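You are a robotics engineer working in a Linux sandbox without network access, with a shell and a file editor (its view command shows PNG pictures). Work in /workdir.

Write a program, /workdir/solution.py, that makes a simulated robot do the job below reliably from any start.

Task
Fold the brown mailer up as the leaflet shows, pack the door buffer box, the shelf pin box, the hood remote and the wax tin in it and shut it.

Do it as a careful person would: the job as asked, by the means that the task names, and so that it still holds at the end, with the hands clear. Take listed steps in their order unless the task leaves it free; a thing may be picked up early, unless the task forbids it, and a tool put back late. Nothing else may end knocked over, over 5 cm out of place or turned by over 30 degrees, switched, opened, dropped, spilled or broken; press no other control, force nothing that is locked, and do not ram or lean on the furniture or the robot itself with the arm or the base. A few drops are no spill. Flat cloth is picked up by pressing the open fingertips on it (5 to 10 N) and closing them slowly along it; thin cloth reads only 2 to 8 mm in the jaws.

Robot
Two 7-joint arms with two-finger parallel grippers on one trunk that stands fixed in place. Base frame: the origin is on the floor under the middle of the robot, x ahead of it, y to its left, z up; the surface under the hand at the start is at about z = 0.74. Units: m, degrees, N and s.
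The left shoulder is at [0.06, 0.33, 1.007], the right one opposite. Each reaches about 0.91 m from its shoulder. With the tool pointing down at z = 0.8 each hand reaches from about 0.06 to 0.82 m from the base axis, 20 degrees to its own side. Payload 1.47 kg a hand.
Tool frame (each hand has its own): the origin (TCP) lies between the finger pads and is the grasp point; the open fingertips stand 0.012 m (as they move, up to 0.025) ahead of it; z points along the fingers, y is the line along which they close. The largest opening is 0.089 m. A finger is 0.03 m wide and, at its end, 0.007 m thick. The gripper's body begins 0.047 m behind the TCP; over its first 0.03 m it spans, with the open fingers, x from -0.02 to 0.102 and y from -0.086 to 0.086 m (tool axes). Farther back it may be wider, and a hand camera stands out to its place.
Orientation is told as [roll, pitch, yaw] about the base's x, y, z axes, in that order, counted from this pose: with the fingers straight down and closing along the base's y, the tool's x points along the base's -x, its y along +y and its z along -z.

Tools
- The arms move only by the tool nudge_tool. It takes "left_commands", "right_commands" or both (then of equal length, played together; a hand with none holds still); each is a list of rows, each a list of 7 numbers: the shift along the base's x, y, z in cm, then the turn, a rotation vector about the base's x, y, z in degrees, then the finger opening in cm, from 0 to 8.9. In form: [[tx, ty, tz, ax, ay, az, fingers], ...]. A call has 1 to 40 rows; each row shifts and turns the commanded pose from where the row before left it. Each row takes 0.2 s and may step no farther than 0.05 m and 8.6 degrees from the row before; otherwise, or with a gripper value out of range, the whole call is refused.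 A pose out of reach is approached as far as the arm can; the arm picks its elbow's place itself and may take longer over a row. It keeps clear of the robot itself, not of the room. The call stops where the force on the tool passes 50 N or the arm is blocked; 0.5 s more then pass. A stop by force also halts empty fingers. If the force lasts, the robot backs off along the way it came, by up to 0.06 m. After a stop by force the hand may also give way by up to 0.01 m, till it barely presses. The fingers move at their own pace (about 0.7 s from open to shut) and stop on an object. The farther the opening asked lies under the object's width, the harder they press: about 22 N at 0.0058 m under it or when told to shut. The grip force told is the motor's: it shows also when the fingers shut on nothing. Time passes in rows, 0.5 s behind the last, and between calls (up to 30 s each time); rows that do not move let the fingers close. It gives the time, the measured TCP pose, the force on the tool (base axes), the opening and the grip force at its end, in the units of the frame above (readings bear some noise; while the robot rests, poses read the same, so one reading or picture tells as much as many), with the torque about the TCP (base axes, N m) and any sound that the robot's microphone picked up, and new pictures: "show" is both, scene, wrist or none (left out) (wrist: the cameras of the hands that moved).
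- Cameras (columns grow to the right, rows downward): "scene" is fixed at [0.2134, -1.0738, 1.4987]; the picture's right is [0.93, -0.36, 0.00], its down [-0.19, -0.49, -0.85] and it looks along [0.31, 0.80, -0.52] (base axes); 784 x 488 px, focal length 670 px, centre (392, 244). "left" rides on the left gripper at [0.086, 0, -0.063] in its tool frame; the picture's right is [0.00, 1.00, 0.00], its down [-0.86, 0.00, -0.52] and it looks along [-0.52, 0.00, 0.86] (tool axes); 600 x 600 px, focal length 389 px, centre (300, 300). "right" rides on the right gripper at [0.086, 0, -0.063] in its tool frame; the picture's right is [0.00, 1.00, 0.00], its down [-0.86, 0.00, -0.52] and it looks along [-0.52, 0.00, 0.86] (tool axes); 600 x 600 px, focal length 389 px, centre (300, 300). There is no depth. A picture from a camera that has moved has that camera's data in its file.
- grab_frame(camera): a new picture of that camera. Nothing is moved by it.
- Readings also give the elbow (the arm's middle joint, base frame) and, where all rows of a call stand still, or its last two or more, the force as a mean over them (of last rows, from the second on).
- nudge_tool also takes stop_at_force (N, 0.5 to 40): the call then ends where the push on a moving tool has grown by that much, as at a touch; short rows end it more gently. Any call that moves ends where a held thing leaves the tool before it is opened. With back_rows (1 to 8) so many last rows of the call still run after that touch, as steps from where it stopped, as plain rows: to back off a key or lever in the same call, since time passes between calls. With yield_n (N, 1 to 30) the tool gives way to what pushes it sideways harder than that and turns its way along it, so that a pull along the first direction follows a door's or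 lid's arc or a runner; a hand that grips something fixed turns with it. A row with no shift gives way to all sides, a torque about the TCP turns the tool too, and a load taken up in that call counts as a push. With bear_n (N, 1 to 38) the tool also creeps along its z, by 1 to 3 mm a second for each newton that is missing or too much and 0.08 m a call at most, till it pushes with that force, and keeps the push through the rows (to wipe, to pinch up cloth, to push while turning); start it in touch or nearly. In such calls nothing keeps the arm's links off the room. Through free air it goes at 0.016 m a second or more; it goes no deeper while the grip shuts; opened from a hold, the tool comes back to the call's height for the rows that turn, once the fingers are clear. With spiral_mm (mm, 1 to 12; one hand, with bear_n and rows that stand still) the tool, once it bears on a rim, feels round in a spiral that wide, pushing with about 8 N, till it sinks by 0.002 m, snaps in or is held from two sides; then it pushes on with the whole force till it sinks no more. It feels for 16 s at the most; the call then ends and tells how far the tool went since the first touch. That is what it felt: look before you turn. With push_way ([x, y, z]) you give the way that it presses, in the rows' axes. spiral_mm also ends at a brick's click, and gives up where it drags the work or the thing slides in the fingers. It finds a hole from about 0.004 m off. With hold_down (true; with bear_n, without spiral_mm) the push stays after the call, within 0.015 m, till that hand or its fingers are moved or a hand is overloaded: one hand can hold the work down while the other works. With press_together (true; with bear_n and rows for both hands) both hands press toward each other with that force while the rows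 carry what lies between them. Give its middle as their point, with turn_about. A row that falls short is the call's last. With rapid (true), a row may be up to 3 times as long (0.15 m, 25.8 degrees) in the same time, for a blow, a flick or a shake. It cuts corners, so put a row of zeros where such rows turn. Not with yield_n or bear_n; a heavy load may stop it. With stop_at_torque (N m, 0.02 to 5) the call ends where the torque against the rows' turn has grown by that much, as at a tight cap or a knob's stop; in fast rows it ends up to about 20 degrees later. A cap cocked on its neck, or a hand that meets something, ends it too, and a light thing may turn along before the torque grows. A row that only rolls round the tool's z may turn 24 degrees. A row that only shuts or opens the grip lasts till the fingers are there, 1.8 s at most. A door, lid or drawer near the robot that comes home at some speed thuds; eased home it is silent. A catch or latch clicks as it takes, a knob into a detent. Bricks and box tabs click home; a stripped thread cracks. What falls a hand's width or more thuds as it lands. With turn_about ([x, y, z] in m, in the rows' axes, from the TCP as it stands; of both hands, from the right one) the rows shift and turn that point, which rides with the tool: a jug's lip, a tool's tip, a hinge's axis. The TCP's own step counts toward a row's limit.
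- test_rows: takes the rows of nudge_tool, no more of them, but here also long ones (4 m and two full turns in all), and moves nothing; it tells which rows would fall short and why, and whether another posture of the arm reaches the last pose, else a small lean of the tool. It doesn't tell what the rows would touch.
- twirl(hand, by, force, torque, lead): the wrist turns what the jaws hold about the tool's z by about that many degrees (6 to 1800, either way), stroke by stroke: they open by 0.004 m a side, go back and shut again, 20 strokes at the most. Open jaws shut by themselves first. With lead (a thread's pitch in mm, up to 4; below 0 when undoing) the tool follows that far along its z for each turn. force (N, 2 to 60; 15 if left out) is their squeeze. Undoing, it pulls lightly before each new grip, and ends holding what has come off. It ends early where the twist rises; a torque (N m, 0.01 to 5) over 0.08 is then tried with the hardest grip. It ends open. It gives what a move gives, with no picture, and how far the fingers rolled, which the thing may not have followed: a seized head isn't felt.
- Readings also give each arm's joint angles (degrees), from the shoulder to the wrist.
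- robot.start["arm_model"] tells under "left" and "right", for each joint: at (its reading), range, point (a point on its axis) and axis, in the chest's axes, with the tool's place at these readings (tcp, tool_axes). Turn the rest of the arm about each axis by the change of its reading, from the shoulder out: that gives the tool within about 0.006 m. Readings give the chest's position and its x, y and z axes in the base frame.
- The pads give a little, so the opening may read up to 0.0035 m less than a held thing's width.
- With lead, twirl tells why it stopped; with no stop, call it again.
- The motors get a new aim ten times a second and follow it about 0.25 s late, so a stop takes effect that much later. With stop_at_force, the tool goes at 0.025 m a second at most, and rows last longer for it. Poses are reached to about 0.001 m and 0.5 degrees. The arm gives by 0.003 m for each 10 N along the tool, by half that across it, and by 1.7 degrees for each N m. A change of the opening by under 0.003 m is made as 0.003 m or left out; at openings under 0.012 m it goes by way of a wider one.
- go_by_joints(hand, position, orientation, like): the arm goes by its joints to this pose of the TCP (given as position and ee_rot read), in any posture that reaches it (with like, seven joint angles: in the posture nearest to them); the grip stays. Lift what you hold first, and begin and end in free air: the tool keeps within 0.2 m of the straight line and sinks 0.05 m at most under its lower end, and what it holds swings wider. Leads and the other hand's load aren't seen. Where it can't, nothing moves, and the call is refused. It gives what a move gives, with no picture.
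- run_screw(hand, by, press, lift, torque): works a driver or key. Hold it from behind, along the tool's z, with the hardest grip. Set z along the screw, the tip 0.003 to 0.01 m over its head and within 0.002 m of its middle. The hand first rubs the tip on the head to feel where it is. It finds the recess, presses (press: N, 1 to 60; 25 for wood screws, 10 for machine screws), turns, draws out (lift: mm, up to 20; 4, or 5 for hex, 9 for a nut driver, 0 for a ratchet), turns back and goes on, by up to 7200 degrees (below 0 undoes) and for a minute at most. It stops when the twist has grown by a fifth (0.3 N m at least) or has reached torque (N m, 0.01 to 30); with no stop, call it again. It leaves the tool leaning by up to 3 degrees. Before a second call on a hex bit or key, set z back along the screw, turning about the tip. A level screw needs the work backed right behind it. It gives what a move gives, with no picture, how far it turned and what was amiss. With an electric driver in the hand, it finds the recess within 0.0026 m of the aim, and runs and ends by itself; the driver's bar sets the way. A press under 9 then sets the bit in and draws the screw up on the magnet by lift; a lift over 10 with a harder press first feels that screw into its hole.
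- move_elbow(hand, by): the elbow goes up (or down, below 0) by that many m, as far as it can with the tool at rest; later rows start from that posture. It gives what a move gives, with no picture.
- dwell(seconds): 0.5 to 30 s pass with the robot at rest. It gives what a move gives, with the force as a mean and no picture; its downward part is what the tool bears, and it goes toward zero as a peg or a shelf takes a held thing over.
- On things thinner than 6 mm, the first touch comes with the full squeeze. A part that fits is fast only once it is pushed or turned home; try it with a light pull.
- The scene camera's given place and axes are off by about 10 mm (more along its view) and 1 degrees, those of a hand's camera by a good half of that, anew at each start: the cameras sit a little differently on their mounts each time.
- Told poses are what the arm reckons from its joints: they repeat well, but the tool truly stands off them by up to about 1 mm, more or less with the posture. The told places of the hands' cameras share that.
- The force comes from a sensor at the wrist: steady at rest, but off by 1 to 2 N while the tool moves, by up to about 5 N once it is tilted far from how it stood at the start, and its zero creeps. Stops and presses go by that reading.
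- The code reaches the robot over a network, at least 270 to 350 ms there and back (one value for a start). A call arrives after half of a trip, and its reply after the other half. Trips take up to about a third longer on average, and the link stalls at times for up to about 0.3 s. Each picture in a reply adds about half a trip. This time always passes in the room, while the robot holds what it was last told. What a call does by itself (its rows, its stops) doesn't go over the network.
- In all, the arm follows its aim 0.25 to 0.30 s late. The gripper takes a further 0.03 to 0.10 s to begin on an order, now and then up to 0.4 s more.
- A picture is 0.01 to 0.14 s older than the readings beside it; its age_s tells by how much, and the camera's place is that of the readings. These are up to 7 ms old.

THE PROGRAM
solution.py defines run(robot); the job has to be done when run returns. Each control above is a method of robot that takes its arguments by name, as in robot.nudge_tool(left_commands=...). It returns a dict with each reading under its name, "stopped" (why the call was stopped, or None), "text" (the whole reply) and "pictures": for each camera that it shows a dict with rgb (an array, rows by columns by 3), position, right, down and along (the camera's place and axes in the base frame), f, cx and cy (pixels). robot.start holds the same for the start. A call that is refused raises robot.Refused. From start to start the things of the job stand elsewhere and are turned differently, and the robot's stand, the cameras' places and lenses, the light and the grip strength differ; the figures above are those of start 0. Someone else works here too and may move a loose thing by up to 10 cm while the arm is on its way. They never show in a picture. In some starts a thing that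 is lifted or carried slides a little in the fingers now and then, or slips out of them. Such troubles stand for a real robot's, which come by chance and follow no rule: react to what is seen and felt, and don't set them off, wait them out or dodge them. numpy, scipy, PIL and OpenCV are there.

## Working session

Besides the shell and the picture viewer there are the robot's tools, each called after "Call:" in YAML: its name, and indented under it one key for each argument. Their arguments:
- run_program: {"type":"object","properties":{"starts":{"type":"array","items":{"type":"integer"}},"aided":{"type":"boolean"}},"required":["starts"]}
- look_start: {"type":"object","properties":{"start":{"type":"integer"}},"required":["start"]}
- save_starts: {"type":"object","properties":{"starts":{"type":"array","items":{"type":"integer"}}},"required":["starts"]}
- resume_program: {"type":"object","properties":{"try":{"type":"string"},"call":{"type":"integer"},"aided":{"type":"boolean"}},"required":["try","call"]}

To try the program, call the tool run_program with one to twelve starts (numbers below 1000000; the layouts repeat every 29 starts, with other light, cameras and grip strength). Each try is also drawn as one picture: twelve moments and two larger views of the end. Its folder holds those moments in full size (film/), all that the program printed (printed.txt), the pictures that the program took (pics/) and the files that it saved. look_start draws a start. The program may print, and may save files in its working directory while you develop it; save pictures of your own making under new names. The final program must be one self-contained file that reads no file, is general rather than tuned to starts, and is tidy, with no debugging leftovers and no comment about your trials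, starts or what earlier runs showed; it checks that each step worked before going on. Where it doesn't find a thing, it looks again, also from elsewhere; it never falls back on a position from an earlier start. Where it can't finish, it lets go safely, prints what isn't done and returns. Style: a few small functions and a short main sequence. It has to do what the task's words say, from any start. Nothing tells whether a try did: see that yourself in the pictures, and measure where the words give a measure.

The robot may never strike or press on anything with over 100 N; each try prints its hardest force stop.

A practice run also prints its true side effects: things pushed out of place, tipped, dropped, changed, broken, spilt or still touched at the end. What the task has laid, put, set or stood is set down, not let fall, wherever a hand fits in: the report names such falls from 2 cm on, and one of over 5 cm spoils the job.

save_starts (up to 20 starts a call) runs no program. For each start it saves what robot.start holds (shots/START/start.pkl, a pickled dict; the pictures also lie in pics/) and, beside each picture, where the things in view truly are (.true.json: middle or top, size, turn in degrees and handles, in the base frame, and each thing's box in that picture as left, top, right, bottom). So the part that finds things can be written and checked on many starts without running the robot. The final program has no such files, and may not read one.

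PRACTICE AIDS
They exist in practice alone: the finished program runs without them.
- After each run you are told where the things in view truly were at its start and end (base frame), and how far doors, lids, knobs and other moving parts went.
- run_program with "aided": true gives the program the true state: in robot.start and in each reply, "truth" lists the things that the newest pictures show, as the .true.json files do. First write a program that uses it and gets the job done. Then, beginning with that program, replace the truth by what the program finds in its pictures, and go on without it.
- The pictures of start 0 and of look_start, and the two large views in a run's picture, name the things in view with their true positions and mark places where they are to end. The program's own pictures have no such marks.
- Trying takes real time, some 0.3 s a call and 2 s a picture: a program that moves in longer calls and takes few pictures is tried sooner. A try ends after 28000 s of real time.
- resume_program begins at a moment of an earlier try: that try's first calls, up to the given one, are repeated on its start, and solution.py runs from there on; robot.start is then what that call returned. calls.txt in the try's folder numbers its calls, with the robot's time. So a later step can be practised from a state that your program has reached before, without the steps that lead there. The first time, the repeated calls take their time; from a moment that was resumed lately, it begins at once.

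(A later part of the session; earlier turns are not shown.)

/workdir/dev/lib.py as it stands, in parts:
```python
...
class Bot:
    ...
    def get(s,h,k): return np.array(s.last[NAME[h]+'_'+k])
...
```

View /workdir/dev/v.png

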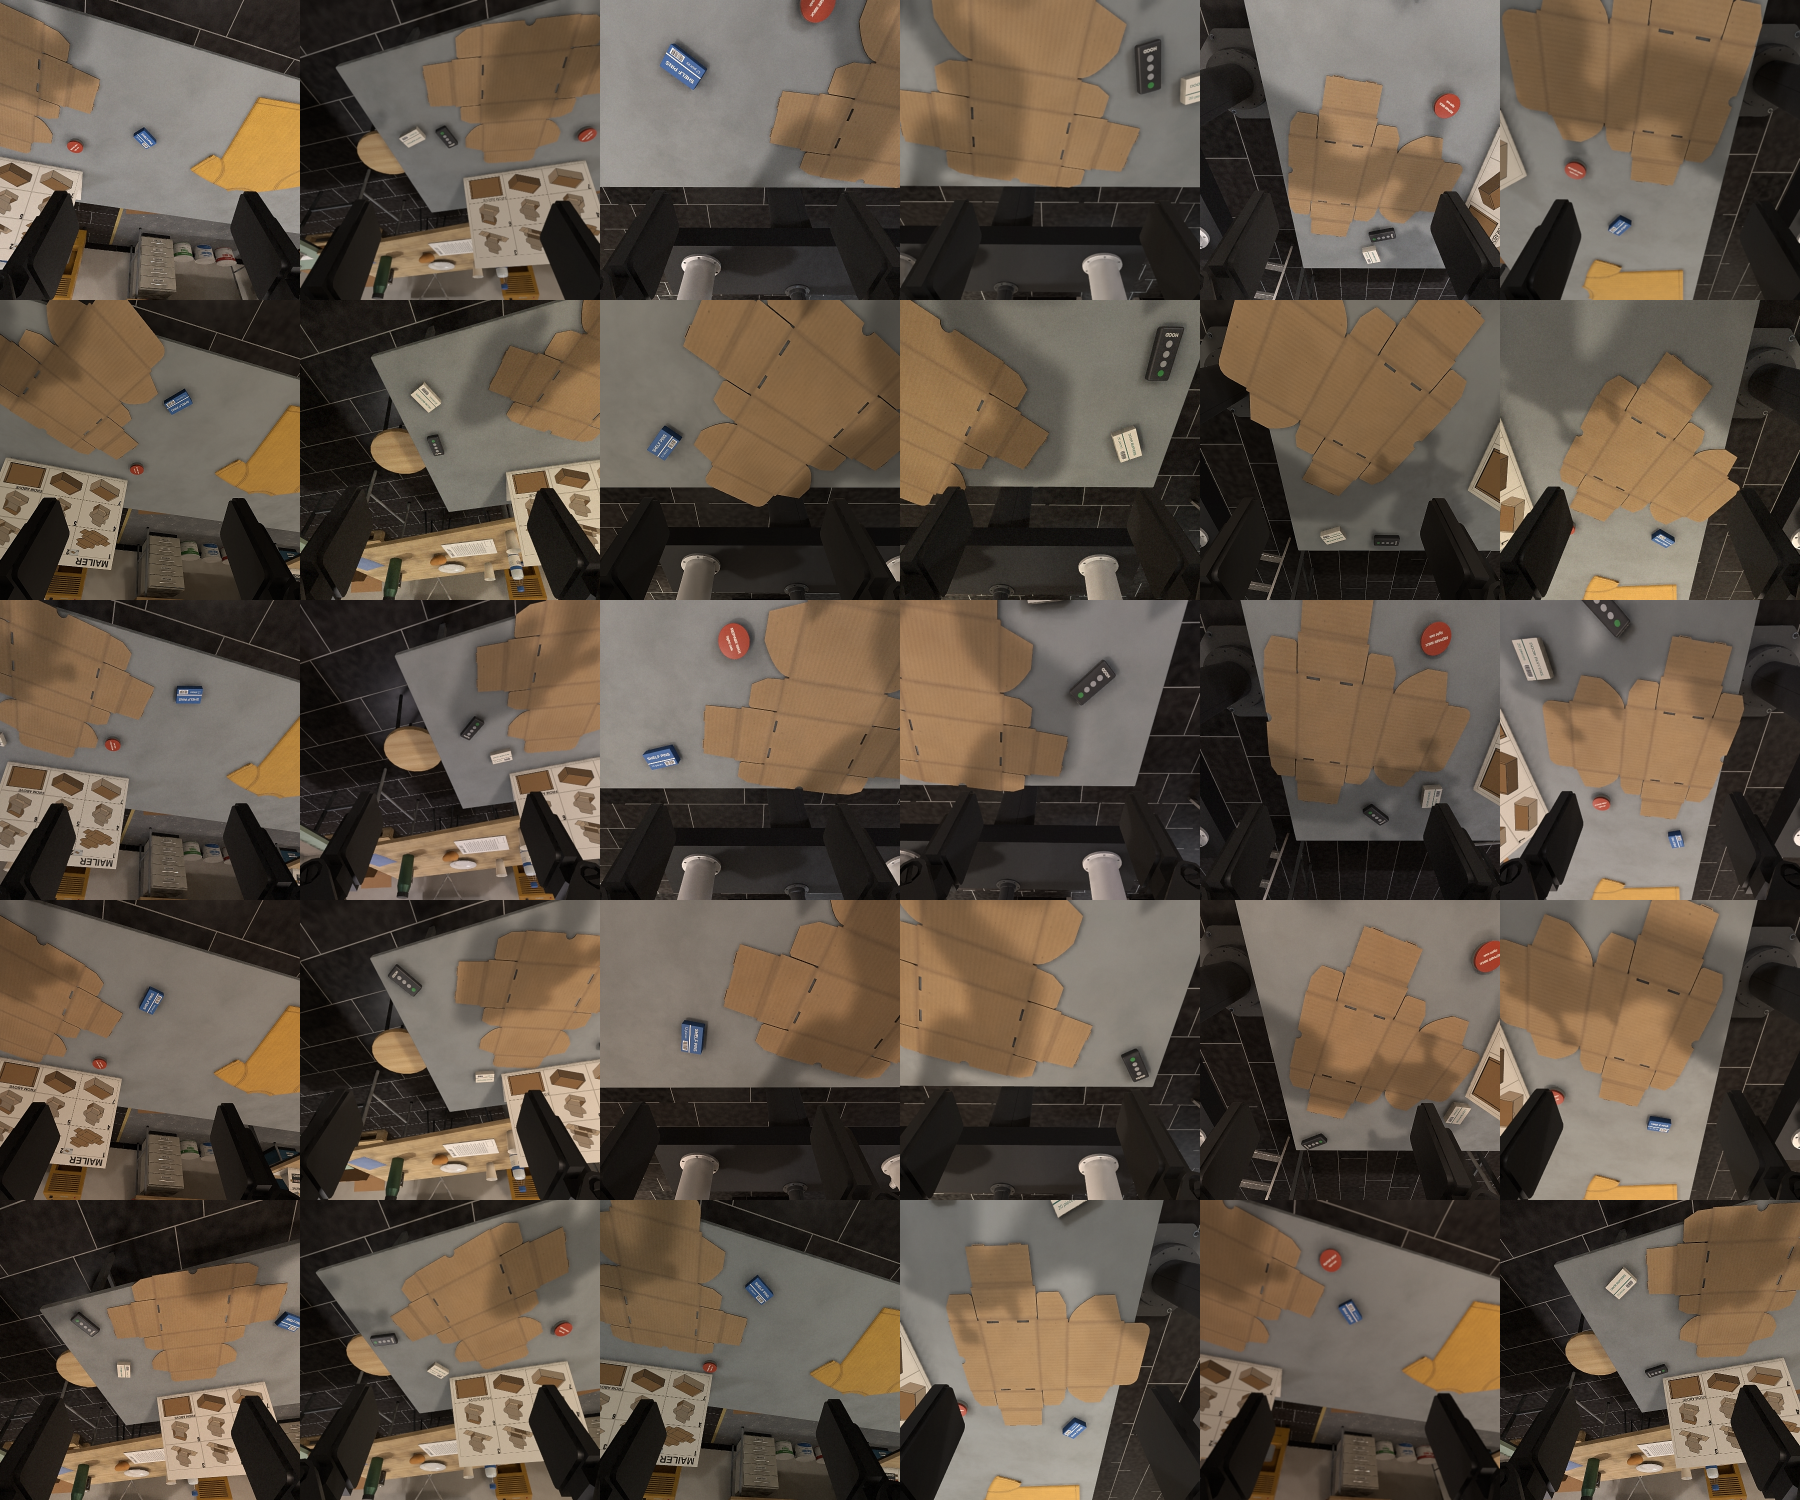

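```bash
mkdir -p /workdir/src; cd /workdir/src; cat > a_geo.py <<'E'
"""Fold the roll-end mailer, pack the four things in it and shut it.

Lengths are in mm and angles in degrees. A hand or a side is +1 (left) or -1 (right).
The mailer's own axes are u (toward the lid), v (to its left) and z (up from the table),
with the origin under the middle of its floor.
"""
import cv2
import numpy as np
from scipy.spatial.transform import Rotation

LEFT, RIGHT = 1, -1
BOTH = (LEFT, RIGHT)
NAME = {LEFT: 'left', RIGHT: 'right'}
TABLE = 740.0
UP = np.array([0.0, 0.0, 1.0])
TOOL_DOWN = np.diag([-1.0, 1.0, -1.0])
ramp = np.interp


class Failed(Exception):
    """A step did not work and cannot be made good."""


# ---------------------------------------------------------------- geometry

def sin(a):
    return np.sin(np.radians(a))


def cos(a):
    return np.cos(np.radians(a))


def wrap(a, low=-180):
    return (a - low) % 360 + low


def vec(*parts):
    return np.array(parts, float)


def level(azimuth):
    return vec(cos(azimuth), sin(azimuth), 0)


def azimuth_of(d):
    return np.degrees(np.arctan2(d[1], d[0]))


def rot(axis, angle):
    axis = np.asarray(axis, float)
    return Rotation.from_rotvec(axis / np.linalg.norm(axis) * angle, degrees=True).as_matrix()


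def turn_of(matrix):
    return Rotation.from_matrix(matrix).as_rotvec(degrees=True)


def span(a, b, step):
    return np.linspace(a, b, int(abs(b - a) / step) + 2)


def attitude(camera, lean=0, toward=0):
    """Fingers down, the hand's camera at an azimuth, its body leaning toward another."""
    return rot(level(toward + 90), lean) @ rot(UP, camera - 180) @ TOOL_DOWN


def leaning(camera, lean):
    """The same with the lean as a level vector."""
    return attitude(camera, np.linalg.norm(lean), azimuth_of(lean))


def tip_length(width):
    """How far the fingertips stand ahead of the TCP at this opening."""
    return np.sqrt(55 ** 2 - (width / 2 - 9) ** 2) - 29.9


class Frame:
    """A place and turn on the table."""

    def __init__(self, x, y, yaw):
        self.x, self.y, self.yaw = x, y, yaw
        self.origin, self.axes = vec(x, y, TABLE), rot(UP, yaw)

    def world(self, p):
        return self.origin + np.asarray(p, float) @ self.axes.T

    def local(self, p):
        return (p - self.origin) @ self.axes

    def pose(self, p, axes, width=0, finger=None):
        """(TCP, axes, opening) with the middle of the fingertips at p, or the lowest corner
        of the pad that lies in the direction `finger`."""
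        tip = vec(0, 0, tip_length(width))
        if finger is not None:
            tip[0] = -15 * np.clip(axes[2, 0] / 0.15, -1, 1)
            tip[1] = width / 2 * np.sign(axes[:, 1] @ finger)
        return self.world(p - axes @ tip), self.axes @ axes, width


BASE = Frame(0, 0, 0)


# ---------------------------------------------------------------- the things

def mailer_panels():
    """name: (parent, point on its crease, direction away from the crease, outline when flat)"""
    def both_sides(half):
        return half + [(u, -v) for u, v in half[::-1]]

    panels = {
        'floor': (None, (0, 0), (1, 0), both_sides([(-59, 98.3), (59, 98.3)])),
        'front': ('floor', (-59, 0), (-1, 0),
                  both_sides([(-110, 0), (-113, 8), (-121, 11), (-121, 95), (-59, 95)])),
        'back': ('floor', (59, 0), (1, 0), both_sides([(59, 95), (122, 95)])),
        'lid': ('back', (122, 0), (1, 0), both_sides([(122, 87), (237, 87)])),
        'tuck': ('lid', (237, 0), (1, 0), both_sides([(237, 82.5), (275, 82.5), (289, 77), (295, 62)])),
    }
    ear = [(61, 95), (119, 95), (117, 125), (104, 149.5), (61, 149.5)]
    wing = [(124, 86.5), (128, 106), (139, 124), (156, 137), (175, 141.5), (213, 141.5), (231, 86.5)]
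    for s in BOTH:
        for name, parent, outline in (
                ('front ear', 'front', [(-u, v) for u, v in ear]), ('back ear', 'back', ear),
                ('wing', 'lid', wing),
                ('outer', 'floor', [(-60, 98.3), (60, 98.3), (60, 161.4), (-60, 161.4)]),
                ('top', ('outer', s), [(-57, 161.4), (57, 161.4), (57, 168.1), (-57, 168.1)]),
                ('inner', ('top', s), [(-56.5, 168.1), (56.5, 168.1), (53.5, 229.5), (-53.5, 229.5)])):
            panels[name, s] = (parent, (0, s * outline[0][1]), (0, s), [(u, s * v) for u, v in outline])
    return panels


PANELS = mailer_panels()


class Slab:
    """An upright prism, with points along the rims of its two faces."""

    def __init__(self, outline, height):
        outline = np.array(outline, float)
        if cv2.contourArea(outline.astype('f4'), oriented=True) < 0:
            outline = outline[::-1]
        self.corners = np.array([[[*p, z] for p in outline] for z in (0, height)])
        points, outward = [], []
        for a, b in zip(outline, np.roll(outline, -1, 0)):
            count = max(int(np.linalg.norm(b - a) / 4), 1)
            for k in (np.arange(count) + 0.5) / count:
                points += [[*(a + (b - a) * k), z] for z in (0, height)]
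                outward += 2 * [vec(b[1] - a[1], a[0] - b[0], 0) / np.linalg.norm(b - a)]
        self.points, self.outward = np.array(points), np.array(outward)


class Mailer:
    """The mailer's place and the angles of its creases."""
    slabs = {name: Slab(panel[3], 3) for name, panel in PANELS.items()}
    tint = 'brown'

    def __init__(self, frame, folds=()):
        self.frame, self.folds = frame, {**dict.fromkeys(PANELS, 0.0), **dict(folds)}

    def parts(self):
        """(slab, axes, origin) of each panel in the base frame."""
        placed = {None: (self.frame.axes, self.frame.origin)}
        for name, (parent, crease, away, _) in PANELS.items():
            axes, origin = placed[parent]
            crease, fold = vec(*crease, 1.5), rot((away[1], -away[0], 0), self.folds[name])
            placed[name] = axes @ fold, origin + axes @ (crease - fold @ crease)
        return [(self.slabs[name], *placed[name]) for name in PANELS]
E
cat > b_see.py <<'E'


# ---------------------------------------------------------------- seeing

FINGERS_IN_VIEW = np.array([[(0, 430), (90, 372), (165, 372), (165, 475), (95, 600), (0, 600)],
                            [(600, 430), (510, 372), (435, 372), (435, 475), (505, 600), (600, 600)]])


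class Camera:
    """What has been learnt about a hand camera: the error of its told mounting and its colour cast."""

    def __init__(self):
        self.error = np.zeros(7)
        self.gain = None


class View:
    """A hand camera's picture, taken with open fingers."""

    def __init__(self, picture, camera):
        self.camera = camera
        self.place = np.array(picture['position']) * 1000
        self.axes = np.array([picture['right'], picture['down'], picture['along']], float)
        self.focal, self.centre = picture['f'], vec(picture['cx'], picture['cy']) - 0.5
        self.clear = np.ones(picture['rgb'].shape[:2], np.uint8)
        cv2.fillPoly(self.clear, FINGERS_IN_VIEW, 0)
        rgb = cv2.GaussianBlur(picture['rgb'].astype('f4'), (0, 0), 0.8)
        if camera.gain is None:
            camera.gain = self.grey_balance(rgb)
        r, g, b = np.moveaxis(rgb * camera.gain, 2, 0)
        total = r + g + b + 40
        self.tints = {'brown': (r - b) / total, 'red': (r - 2 * g + b + (r - b) / 2) / total,
                      'blue': (b - r) / total, 'white': np.log(total), 'black': -np.log(total)}

    def grey_balance(self, rgb):
        """Channel gains that make the table grey."""
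        grid = np.mgrid[480:800:8, -450:450:8].reshape(2, -1).T
        at = self.project(BASE.world(np.c_[grid, 0 * grid[:, 0]]))
        colours = sample(rgb, at[sample(self.clear, at) > 0])
        colours = colours[colours.sum(1) > 0.5 * np.median(colours.sum(1))]
        warmth = (colours[:, 0] - colours[:, 2]) / colours.sum(1)
        grey = np.median(colours[warmth < np.percentile(warmth, 10) + 0.06], 0)
        return (grey.mean() / grey).astype('f4')

    def project(self, points, error=None):
        error = self.camera.error if error is None else error
        p = (points - self.place) @ self.axes.T - error[:3]
        p = p @ Rotation.from_rotvec(error[3:6], degrees=True).as_matrix()
        return self.centre + self.focal * (1 + error[6] / 100) * p[..., :2] / np.maximum(p[..., 2:], 10)

    def shape_of(self, thing):
        """The mask of the thing as it would look from here."""
        mask = np.zeros_like(self.clear)
        for slab, axes, origin in thing.parts():
            faces = np.rint(self.project(slab.corners @ axes.T + origin) * 16).astype('i4')
            sides = np.stack([faces[0], faces[1], np.roll(faces[1], 1, 0), np.roll(faces[0], 1, 0)], 1)
            for polygon in (*faces, *sides):
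                cv2.fillPoly(mask, [polygon], 1, shift=4)
        return mask

    def from_above(self, image, chart, z):
        """The image redrawn on the chart, for what lies at this height."""
        return sample(image, self.project(chart.points + UP * z))


def sample(image, at):
    """The image's values at these (column, row) places; 0 outside of it."""
    shape = at.shape[:-1]
    grid = at.reshape(-1, shape[-1] if len(shape) > 1 else 1, 2).astype('f4')
    return cv2.remap(image, grid, None, cv2.INTER_LINEAR).reshape(shape + image.shape[2:])


class Chart:
    """A raster on the table with x along its columns and y along its rows."""

    def __init__(self, low, high, step):
        self.low, self.step = vec(*low), step
        y, x = np.mgrid[low[1]:high[1]:step, low[0]:high[0]:step]
        self.points = BASE.world(np.dstack([x, y, 0 * x]))

    def cells(self, points):
        return (np.asarray(points)[..., :2] - self.low) / self.step

    def footprint(self, thing):
        mask = np.zeros(self.points.shape[:2], np.uint8)
        for slab, axes, origin in thing.parts():
            cv2.fillPoly(mask, [np.rint(self.cells(slab.corners[0] @ axes.T + origin)).astype('i4')], 1)
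        return mask


DESK = Chart((200, -760), (1080, 760), 4)
CARD_TINT = 0.115


def rim_points(thing):
    parts = thing.parts()
    return (np.vstack([slab.points @ axes.T + origin for slab, axes, origin in parts]),
            np.vstack([slab.outward @ axes.T for slab, axes, _ in parts]))


def find_rim(view, thing, reach):
    """Where the picture shows the thing's outline, within `reach` pixels of where it is expected:
    the rim points' numbers, their normals, the places found along those, and the share found."""
    points, outward = rim_points(thing)
    at = view.project(points)
    along = view.project(points + np.vstack([np.cross(axes[:, 2], slab.outward @ axes.T)
                                             for slab, axes, _ in thing.parts()])) - at
    normal = along[:, ::-1] * (1, -1) / (np.linalg.norm(along, axis=1)[:, None] + 1e-9)
    mask = view.shape_of(thing)
    covered = lambda d: sample(mask, at + d * normal) > 0
    normal[covered(2.5)] *= -1
    keep = ~covered(1.6) & ~covered(4) & ~covered(0.6 * reach) & covered(-3)
    for d in (-reach - 3, 0, reach + 3):
        keep &= sample(view.clear, at + d * normal) > 0
    index = np.flatnonzero(keep)
    if not len(index):
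        return index, normal[index], np.zeros(0), 0
    offsets = np.arange(-reach - 2.5, reach + 2.6, 0.5)
    line = sample(view.tints[thing.tint], at[index, None] + offsets[:, None] * normal[index, None])
    step = (line[:, :-10] + line[:, 2:-8] + line[:, 4:-6] - line[:, 6:-4] - line[:, 8:-2] - line[:, 10:]) / 3
    best = np.argmax(step * np.exp(-0.5 * (offsets[5:-5] / reach) ** 2), 1).clip(1, step.shape[1] - 2)
    a, b, c = (step[np.arange(len(index)), best + k] for k in (-1, 0, 1))
    found = offsets[5:-5][best] + 0.25 * (a - c) / np.minimum(a - 2 * b + c, -1e-9)
    good = (b > 0.045) & (b >= a) & (b >= c)
    index = index[good]
    return index, normal[index], np.sum(at[index] * normal[index], 1) + found[good], len(good)


def fit(views, make, start, spread, reaches=(20, 12, 7, 4, 3), calibrate=False):
    """Adjust the numbers from which `make` builds a thing till its outline matches the pictures,
    and with `calibrate` the cameras' errors too. Gives the numbers and the share of the outline seen."""
    cameras = list(dict.fromkeys(view.camera for view in views)) if calibrate else []
    count = len(start)
    x = np.concatenate([start] + [camera.error for camera in cameras])
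    prior = np.concatenate([start] + [np.zeros(7)] * len(cameras))
    spread = np.concatenate([spread] + [(5, 5, 5, 0.6, 0.6, 0.6, 1)] * len(cameras))

    def misses(x, rims):
        errors = {camera: x[count + 7 * i:][:7] for i, camera in enumerate(cameras)}
        points = rim_points(make(x[:count]))[0]
        return np.concatenate([np.sum(view.project(points[index], errors.get(view.camera)) * normal, 1) - found
                               for view, (index, normal, found, _) in zip(views, rims)])

    for reach in reaches:
        rims = [find_rim(view, make(x[:count]), reach) for view in views]
        miss = misses(x, rims)
        slope = np.array([(misses(x + 0.01 * d, rims) - miss) / 0.01 for d in np.eye(len(x))]).T
        change = np.zeros(len(x))
        for scale in (reach / 2, reach / 3, reach / 4, reach / 4):
            weighted = slope.T / (1 + ((miss + slope @ change) / scale) ** 2) ** 2 / 9
            change = -np.linalg.solve(weighted @ slope + np.diag(spread ** -2.0),
                                      weighted @ miss + (x - prior) / spread ** 2)
        x = x + change
        for i, camera in enumerate(cameras):
            camera.error = x[count + 7 * i:][:7]
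    fit.last = rims, misses(x, rims)
    return x[:count], np.sum(abs(misses(x, rims)) < 2) / max(sum(rim[3] for rim in rims), 1)


def search_mailer(views, folds):
    """The mailer's rough place anywhere on the table, from the card that lies flat."""
    votes = sum(view.from_above(view.clear * np.where(view.tints['brown'] > CARD_TINT, 1, -1).astype('f4'),
                                DESK, 3) for view in views).clip(-1, 1)
    stamp = Chart((-320, -320), (321, 321), DESK.step)
    votes = np.pad(votes, len(stamp.points) // 2)
    best = -np.inf, None
    for yaw in range(-180, 180, 4):
        inside = stamp.footprint(Mailer(Frame(0, 0, yaw), folds)).astype('f4')
        score = cv2.matchTemplate(votes, 2 * inside - cv2.dilate(inside, np.ones((11, 11))), cv2.TM_CCORR)
        if score.max() > best[0]:
            best = score.max(), Frame(*DESK.points[np.unravel_index(score.argmax(), score.shape)][:2], yaw)
    return Mailer(best[1], folds)


def fit_mailer(views, mailer, loose=(), **options):
    """The mailer moved, and its loose creases turned, to match the pictures; and how well it does."""
    def make(x):
        return Mailer(Frame(*x[:3]), {**mailer.folds, **dict(zip(loose, x[3:]))})

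    f = mailer.frame
    x, seen = fit(views, make, [f.x, f.y, f.yaw] + [mailer.folds[name] for name in loose],
                  [30, 30, 10] + [10] * len(loose), **options)
    return make(x), seen
E
cat > ../dev/tv.py <<'E'
import pickle,glob,sys,time,numpy as np
np.set_printoptions(precision=2,suppress=True,linewidth=200)
for f in sorted(glob.glob('/workdir/src/[ab]_*.py')): exec(open(f).read())
def truth_frame(T):
    m=T['brown mailer']; yaw=m['yaw']+90
    return Frame(m['centre'][0]*1000,m['centre'][1]*1000,wrap(yaw))
def load(s):
    V=pickle.load(open(glob.glob(f'/workdir/runs/*_start{s}/views.pkl')[0],'rb')); C={h:Camera() for h in BOTH}
    T={}
    for v in V: T.update(v['truth'])
    return [View(v['pic'],C[v['h']]) for v in V],C,T,V
if __name__=='__main__':
  for s in (29,62,95,192,228,260):
    views,C,T,V=load(s); t=time.time(); m=search_mailer(views,{}); t1=time.time()
    m2,seen=fit_mailer(views,m,calibrate=True,reaches=(24,16,10,6,4,3,3)); G=truth_frame(T); f=m2.frame
    print(s,vec(m.frame.x-G.x,m.frame.y-G.y,wrap(m.frame.yaw-G.yaw)),vec(f.x-G.x,f.y-G.y,wrap(f.yaw-G.yaw)),round(seen,2),round(np.median(abs(fit.last[1])),2),C[1].error,C[-1].error,round(t1-t,1),round(time.time()-t1,1))
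    print('    single',[vec(q.x-f.x,q.y-f.y,q.yaw-f.yaw) for q in [fit_mailer([v],m2)[0].frame for v in views]])
E
cd ../dev; python3 tv.py
```

```text
29 [-1. -2.  1.] [-1.14  0.29 -0.53] 0.59 0.37 [-1.18  1.07  0.79  0.39 -0.42 -0.12  0.09] [-4.58 -1.38  4.95 -0.45 -0.58 -0.16  0.32] 0.2 0.2
    single [array([-0.02,  0.53, -0.14]), array([-0.11, -0.5 ,  0.16]), array([ 0.01,  0.58, -0.09]), array([ 0.03, -0.31,  0.01]), array([0.03, 0.  , 0.02]), array([-0.24,  0.59, -0.12])]
62 [0. 0. 1.] [-0.52 -0.54  0.54] 0.55 0.4 [ 4.58 -0.53  2.34  0.34 -0.33 -0.31  0.01] [-2.85  2.64  3.71  0.27  0.5  -0.7  -0.04] 0.2 0.2
    single [array([ 0.54,  1.2 , -0.02]), array([-0.18, -1.  , -0.07]), array([-0.13,  0.19,  0.01]), array([-0.57, -0.85,  0.03]), array([ 0.09,  0.62, -0.14]), array([-0.39, -0.67,  0.08])]
95 [-2. -3.  1.] [-0.63 -0.79  0.23] 0.52 0.42 [ 0.08 -3.61 -0.87  0.07 -0.04 -0.18 -0.46] [ 0.25  1.01 -8.54  0.06 -0.89  0.11 -1.07] 0.2 0.2
    single [array([-0.5 ,  0.66, -0.21]), array([-0.6 , -0.31,  0.19]), array([ 0.32,  0.56, -0.01]), array([-0.54, -0.13, -0.02]), array([ 0.28, -0.1 , -0.03]), array([ 0.39,  0.07, -0.1 ])]
192 [ 1. -1. -2.] [-1.06  0.77 -0.29] 0.58 0.39 [ 7.1  -2.23  2.1   0.06 -0.11 -0.18 -0.5 ] [ 3.5   1.86  2.52  0.02  0.12 -0.25  0.07] 0.2 0.2
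    single [array([0.13, 0.19, 0.04]), array([-0.2 , -0.61,  0.11]), array([-0.07,  0.31, -0.1 ]), array([-0.03, -0.41, -0.04]), array([-0.14,  0.14, -0.04]), array([-0.06, -0.01, -0.01])]
228 [-4. -4. -2.] [-0.61  0.44 -0.29] 0.58 0.36 [ 3.51 -3.49 -0.93 -0.16  0.9  -0.3   0.1 ] [-1.33  5.1  10.08 -0.2  -0.1  -0.24  1.27] 0.2 0.2
    single [array([-0.05, -0.21,  0.08]), array([ 0.05, -0.36, -0.13]), array([-0.05, -0.02, -0.01]), array([-0.56,  1.05,  0.22]), array([ 0.03, -0.07, -0.01]), array([-0.2 ,  0.44,  0.01])]
260 [-2. -2.  1.] [0.07 0.09 0.04] 0.51 0.41 [-0.33  1.41 -0.23  0.07  0.06 -0.25 -0.32] [-2.55  3.1   0.48  0.   -0.43  0.63 -0.36] 0.2 0.2
    single [array([-0.05,  0.89, -0.22]), array([-0.28, -0.66,  0.17]), array([-0.41,  0.98, -0.11]), array([ 0.02, -0.38, -0.07]), array([ 0.23,  0.05, -0.  ]), array([-0.09, -0.11, -0.01])]<string>:148: RuntimeWarning: invalid value encountered in divide
```

```bash
cd /workdir; ls; ls src dev
```

```text
dev
pics
runs
shots
solution.py
src
start0
dev:
all_left.png
all_right.png
all_scene.png
clear.py
e.py
e1.py
e2.py
e3.py
geo.py
hand.py
items.py
kin.py
leaf.png
lib.py
lid.py
mk.sh
mont.py
o2.py
ortho.py
pack.py
steps.py
summ.py
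t.py
tv.py
v.png
v2.png

src:
a_geo.py
b_see.py
```

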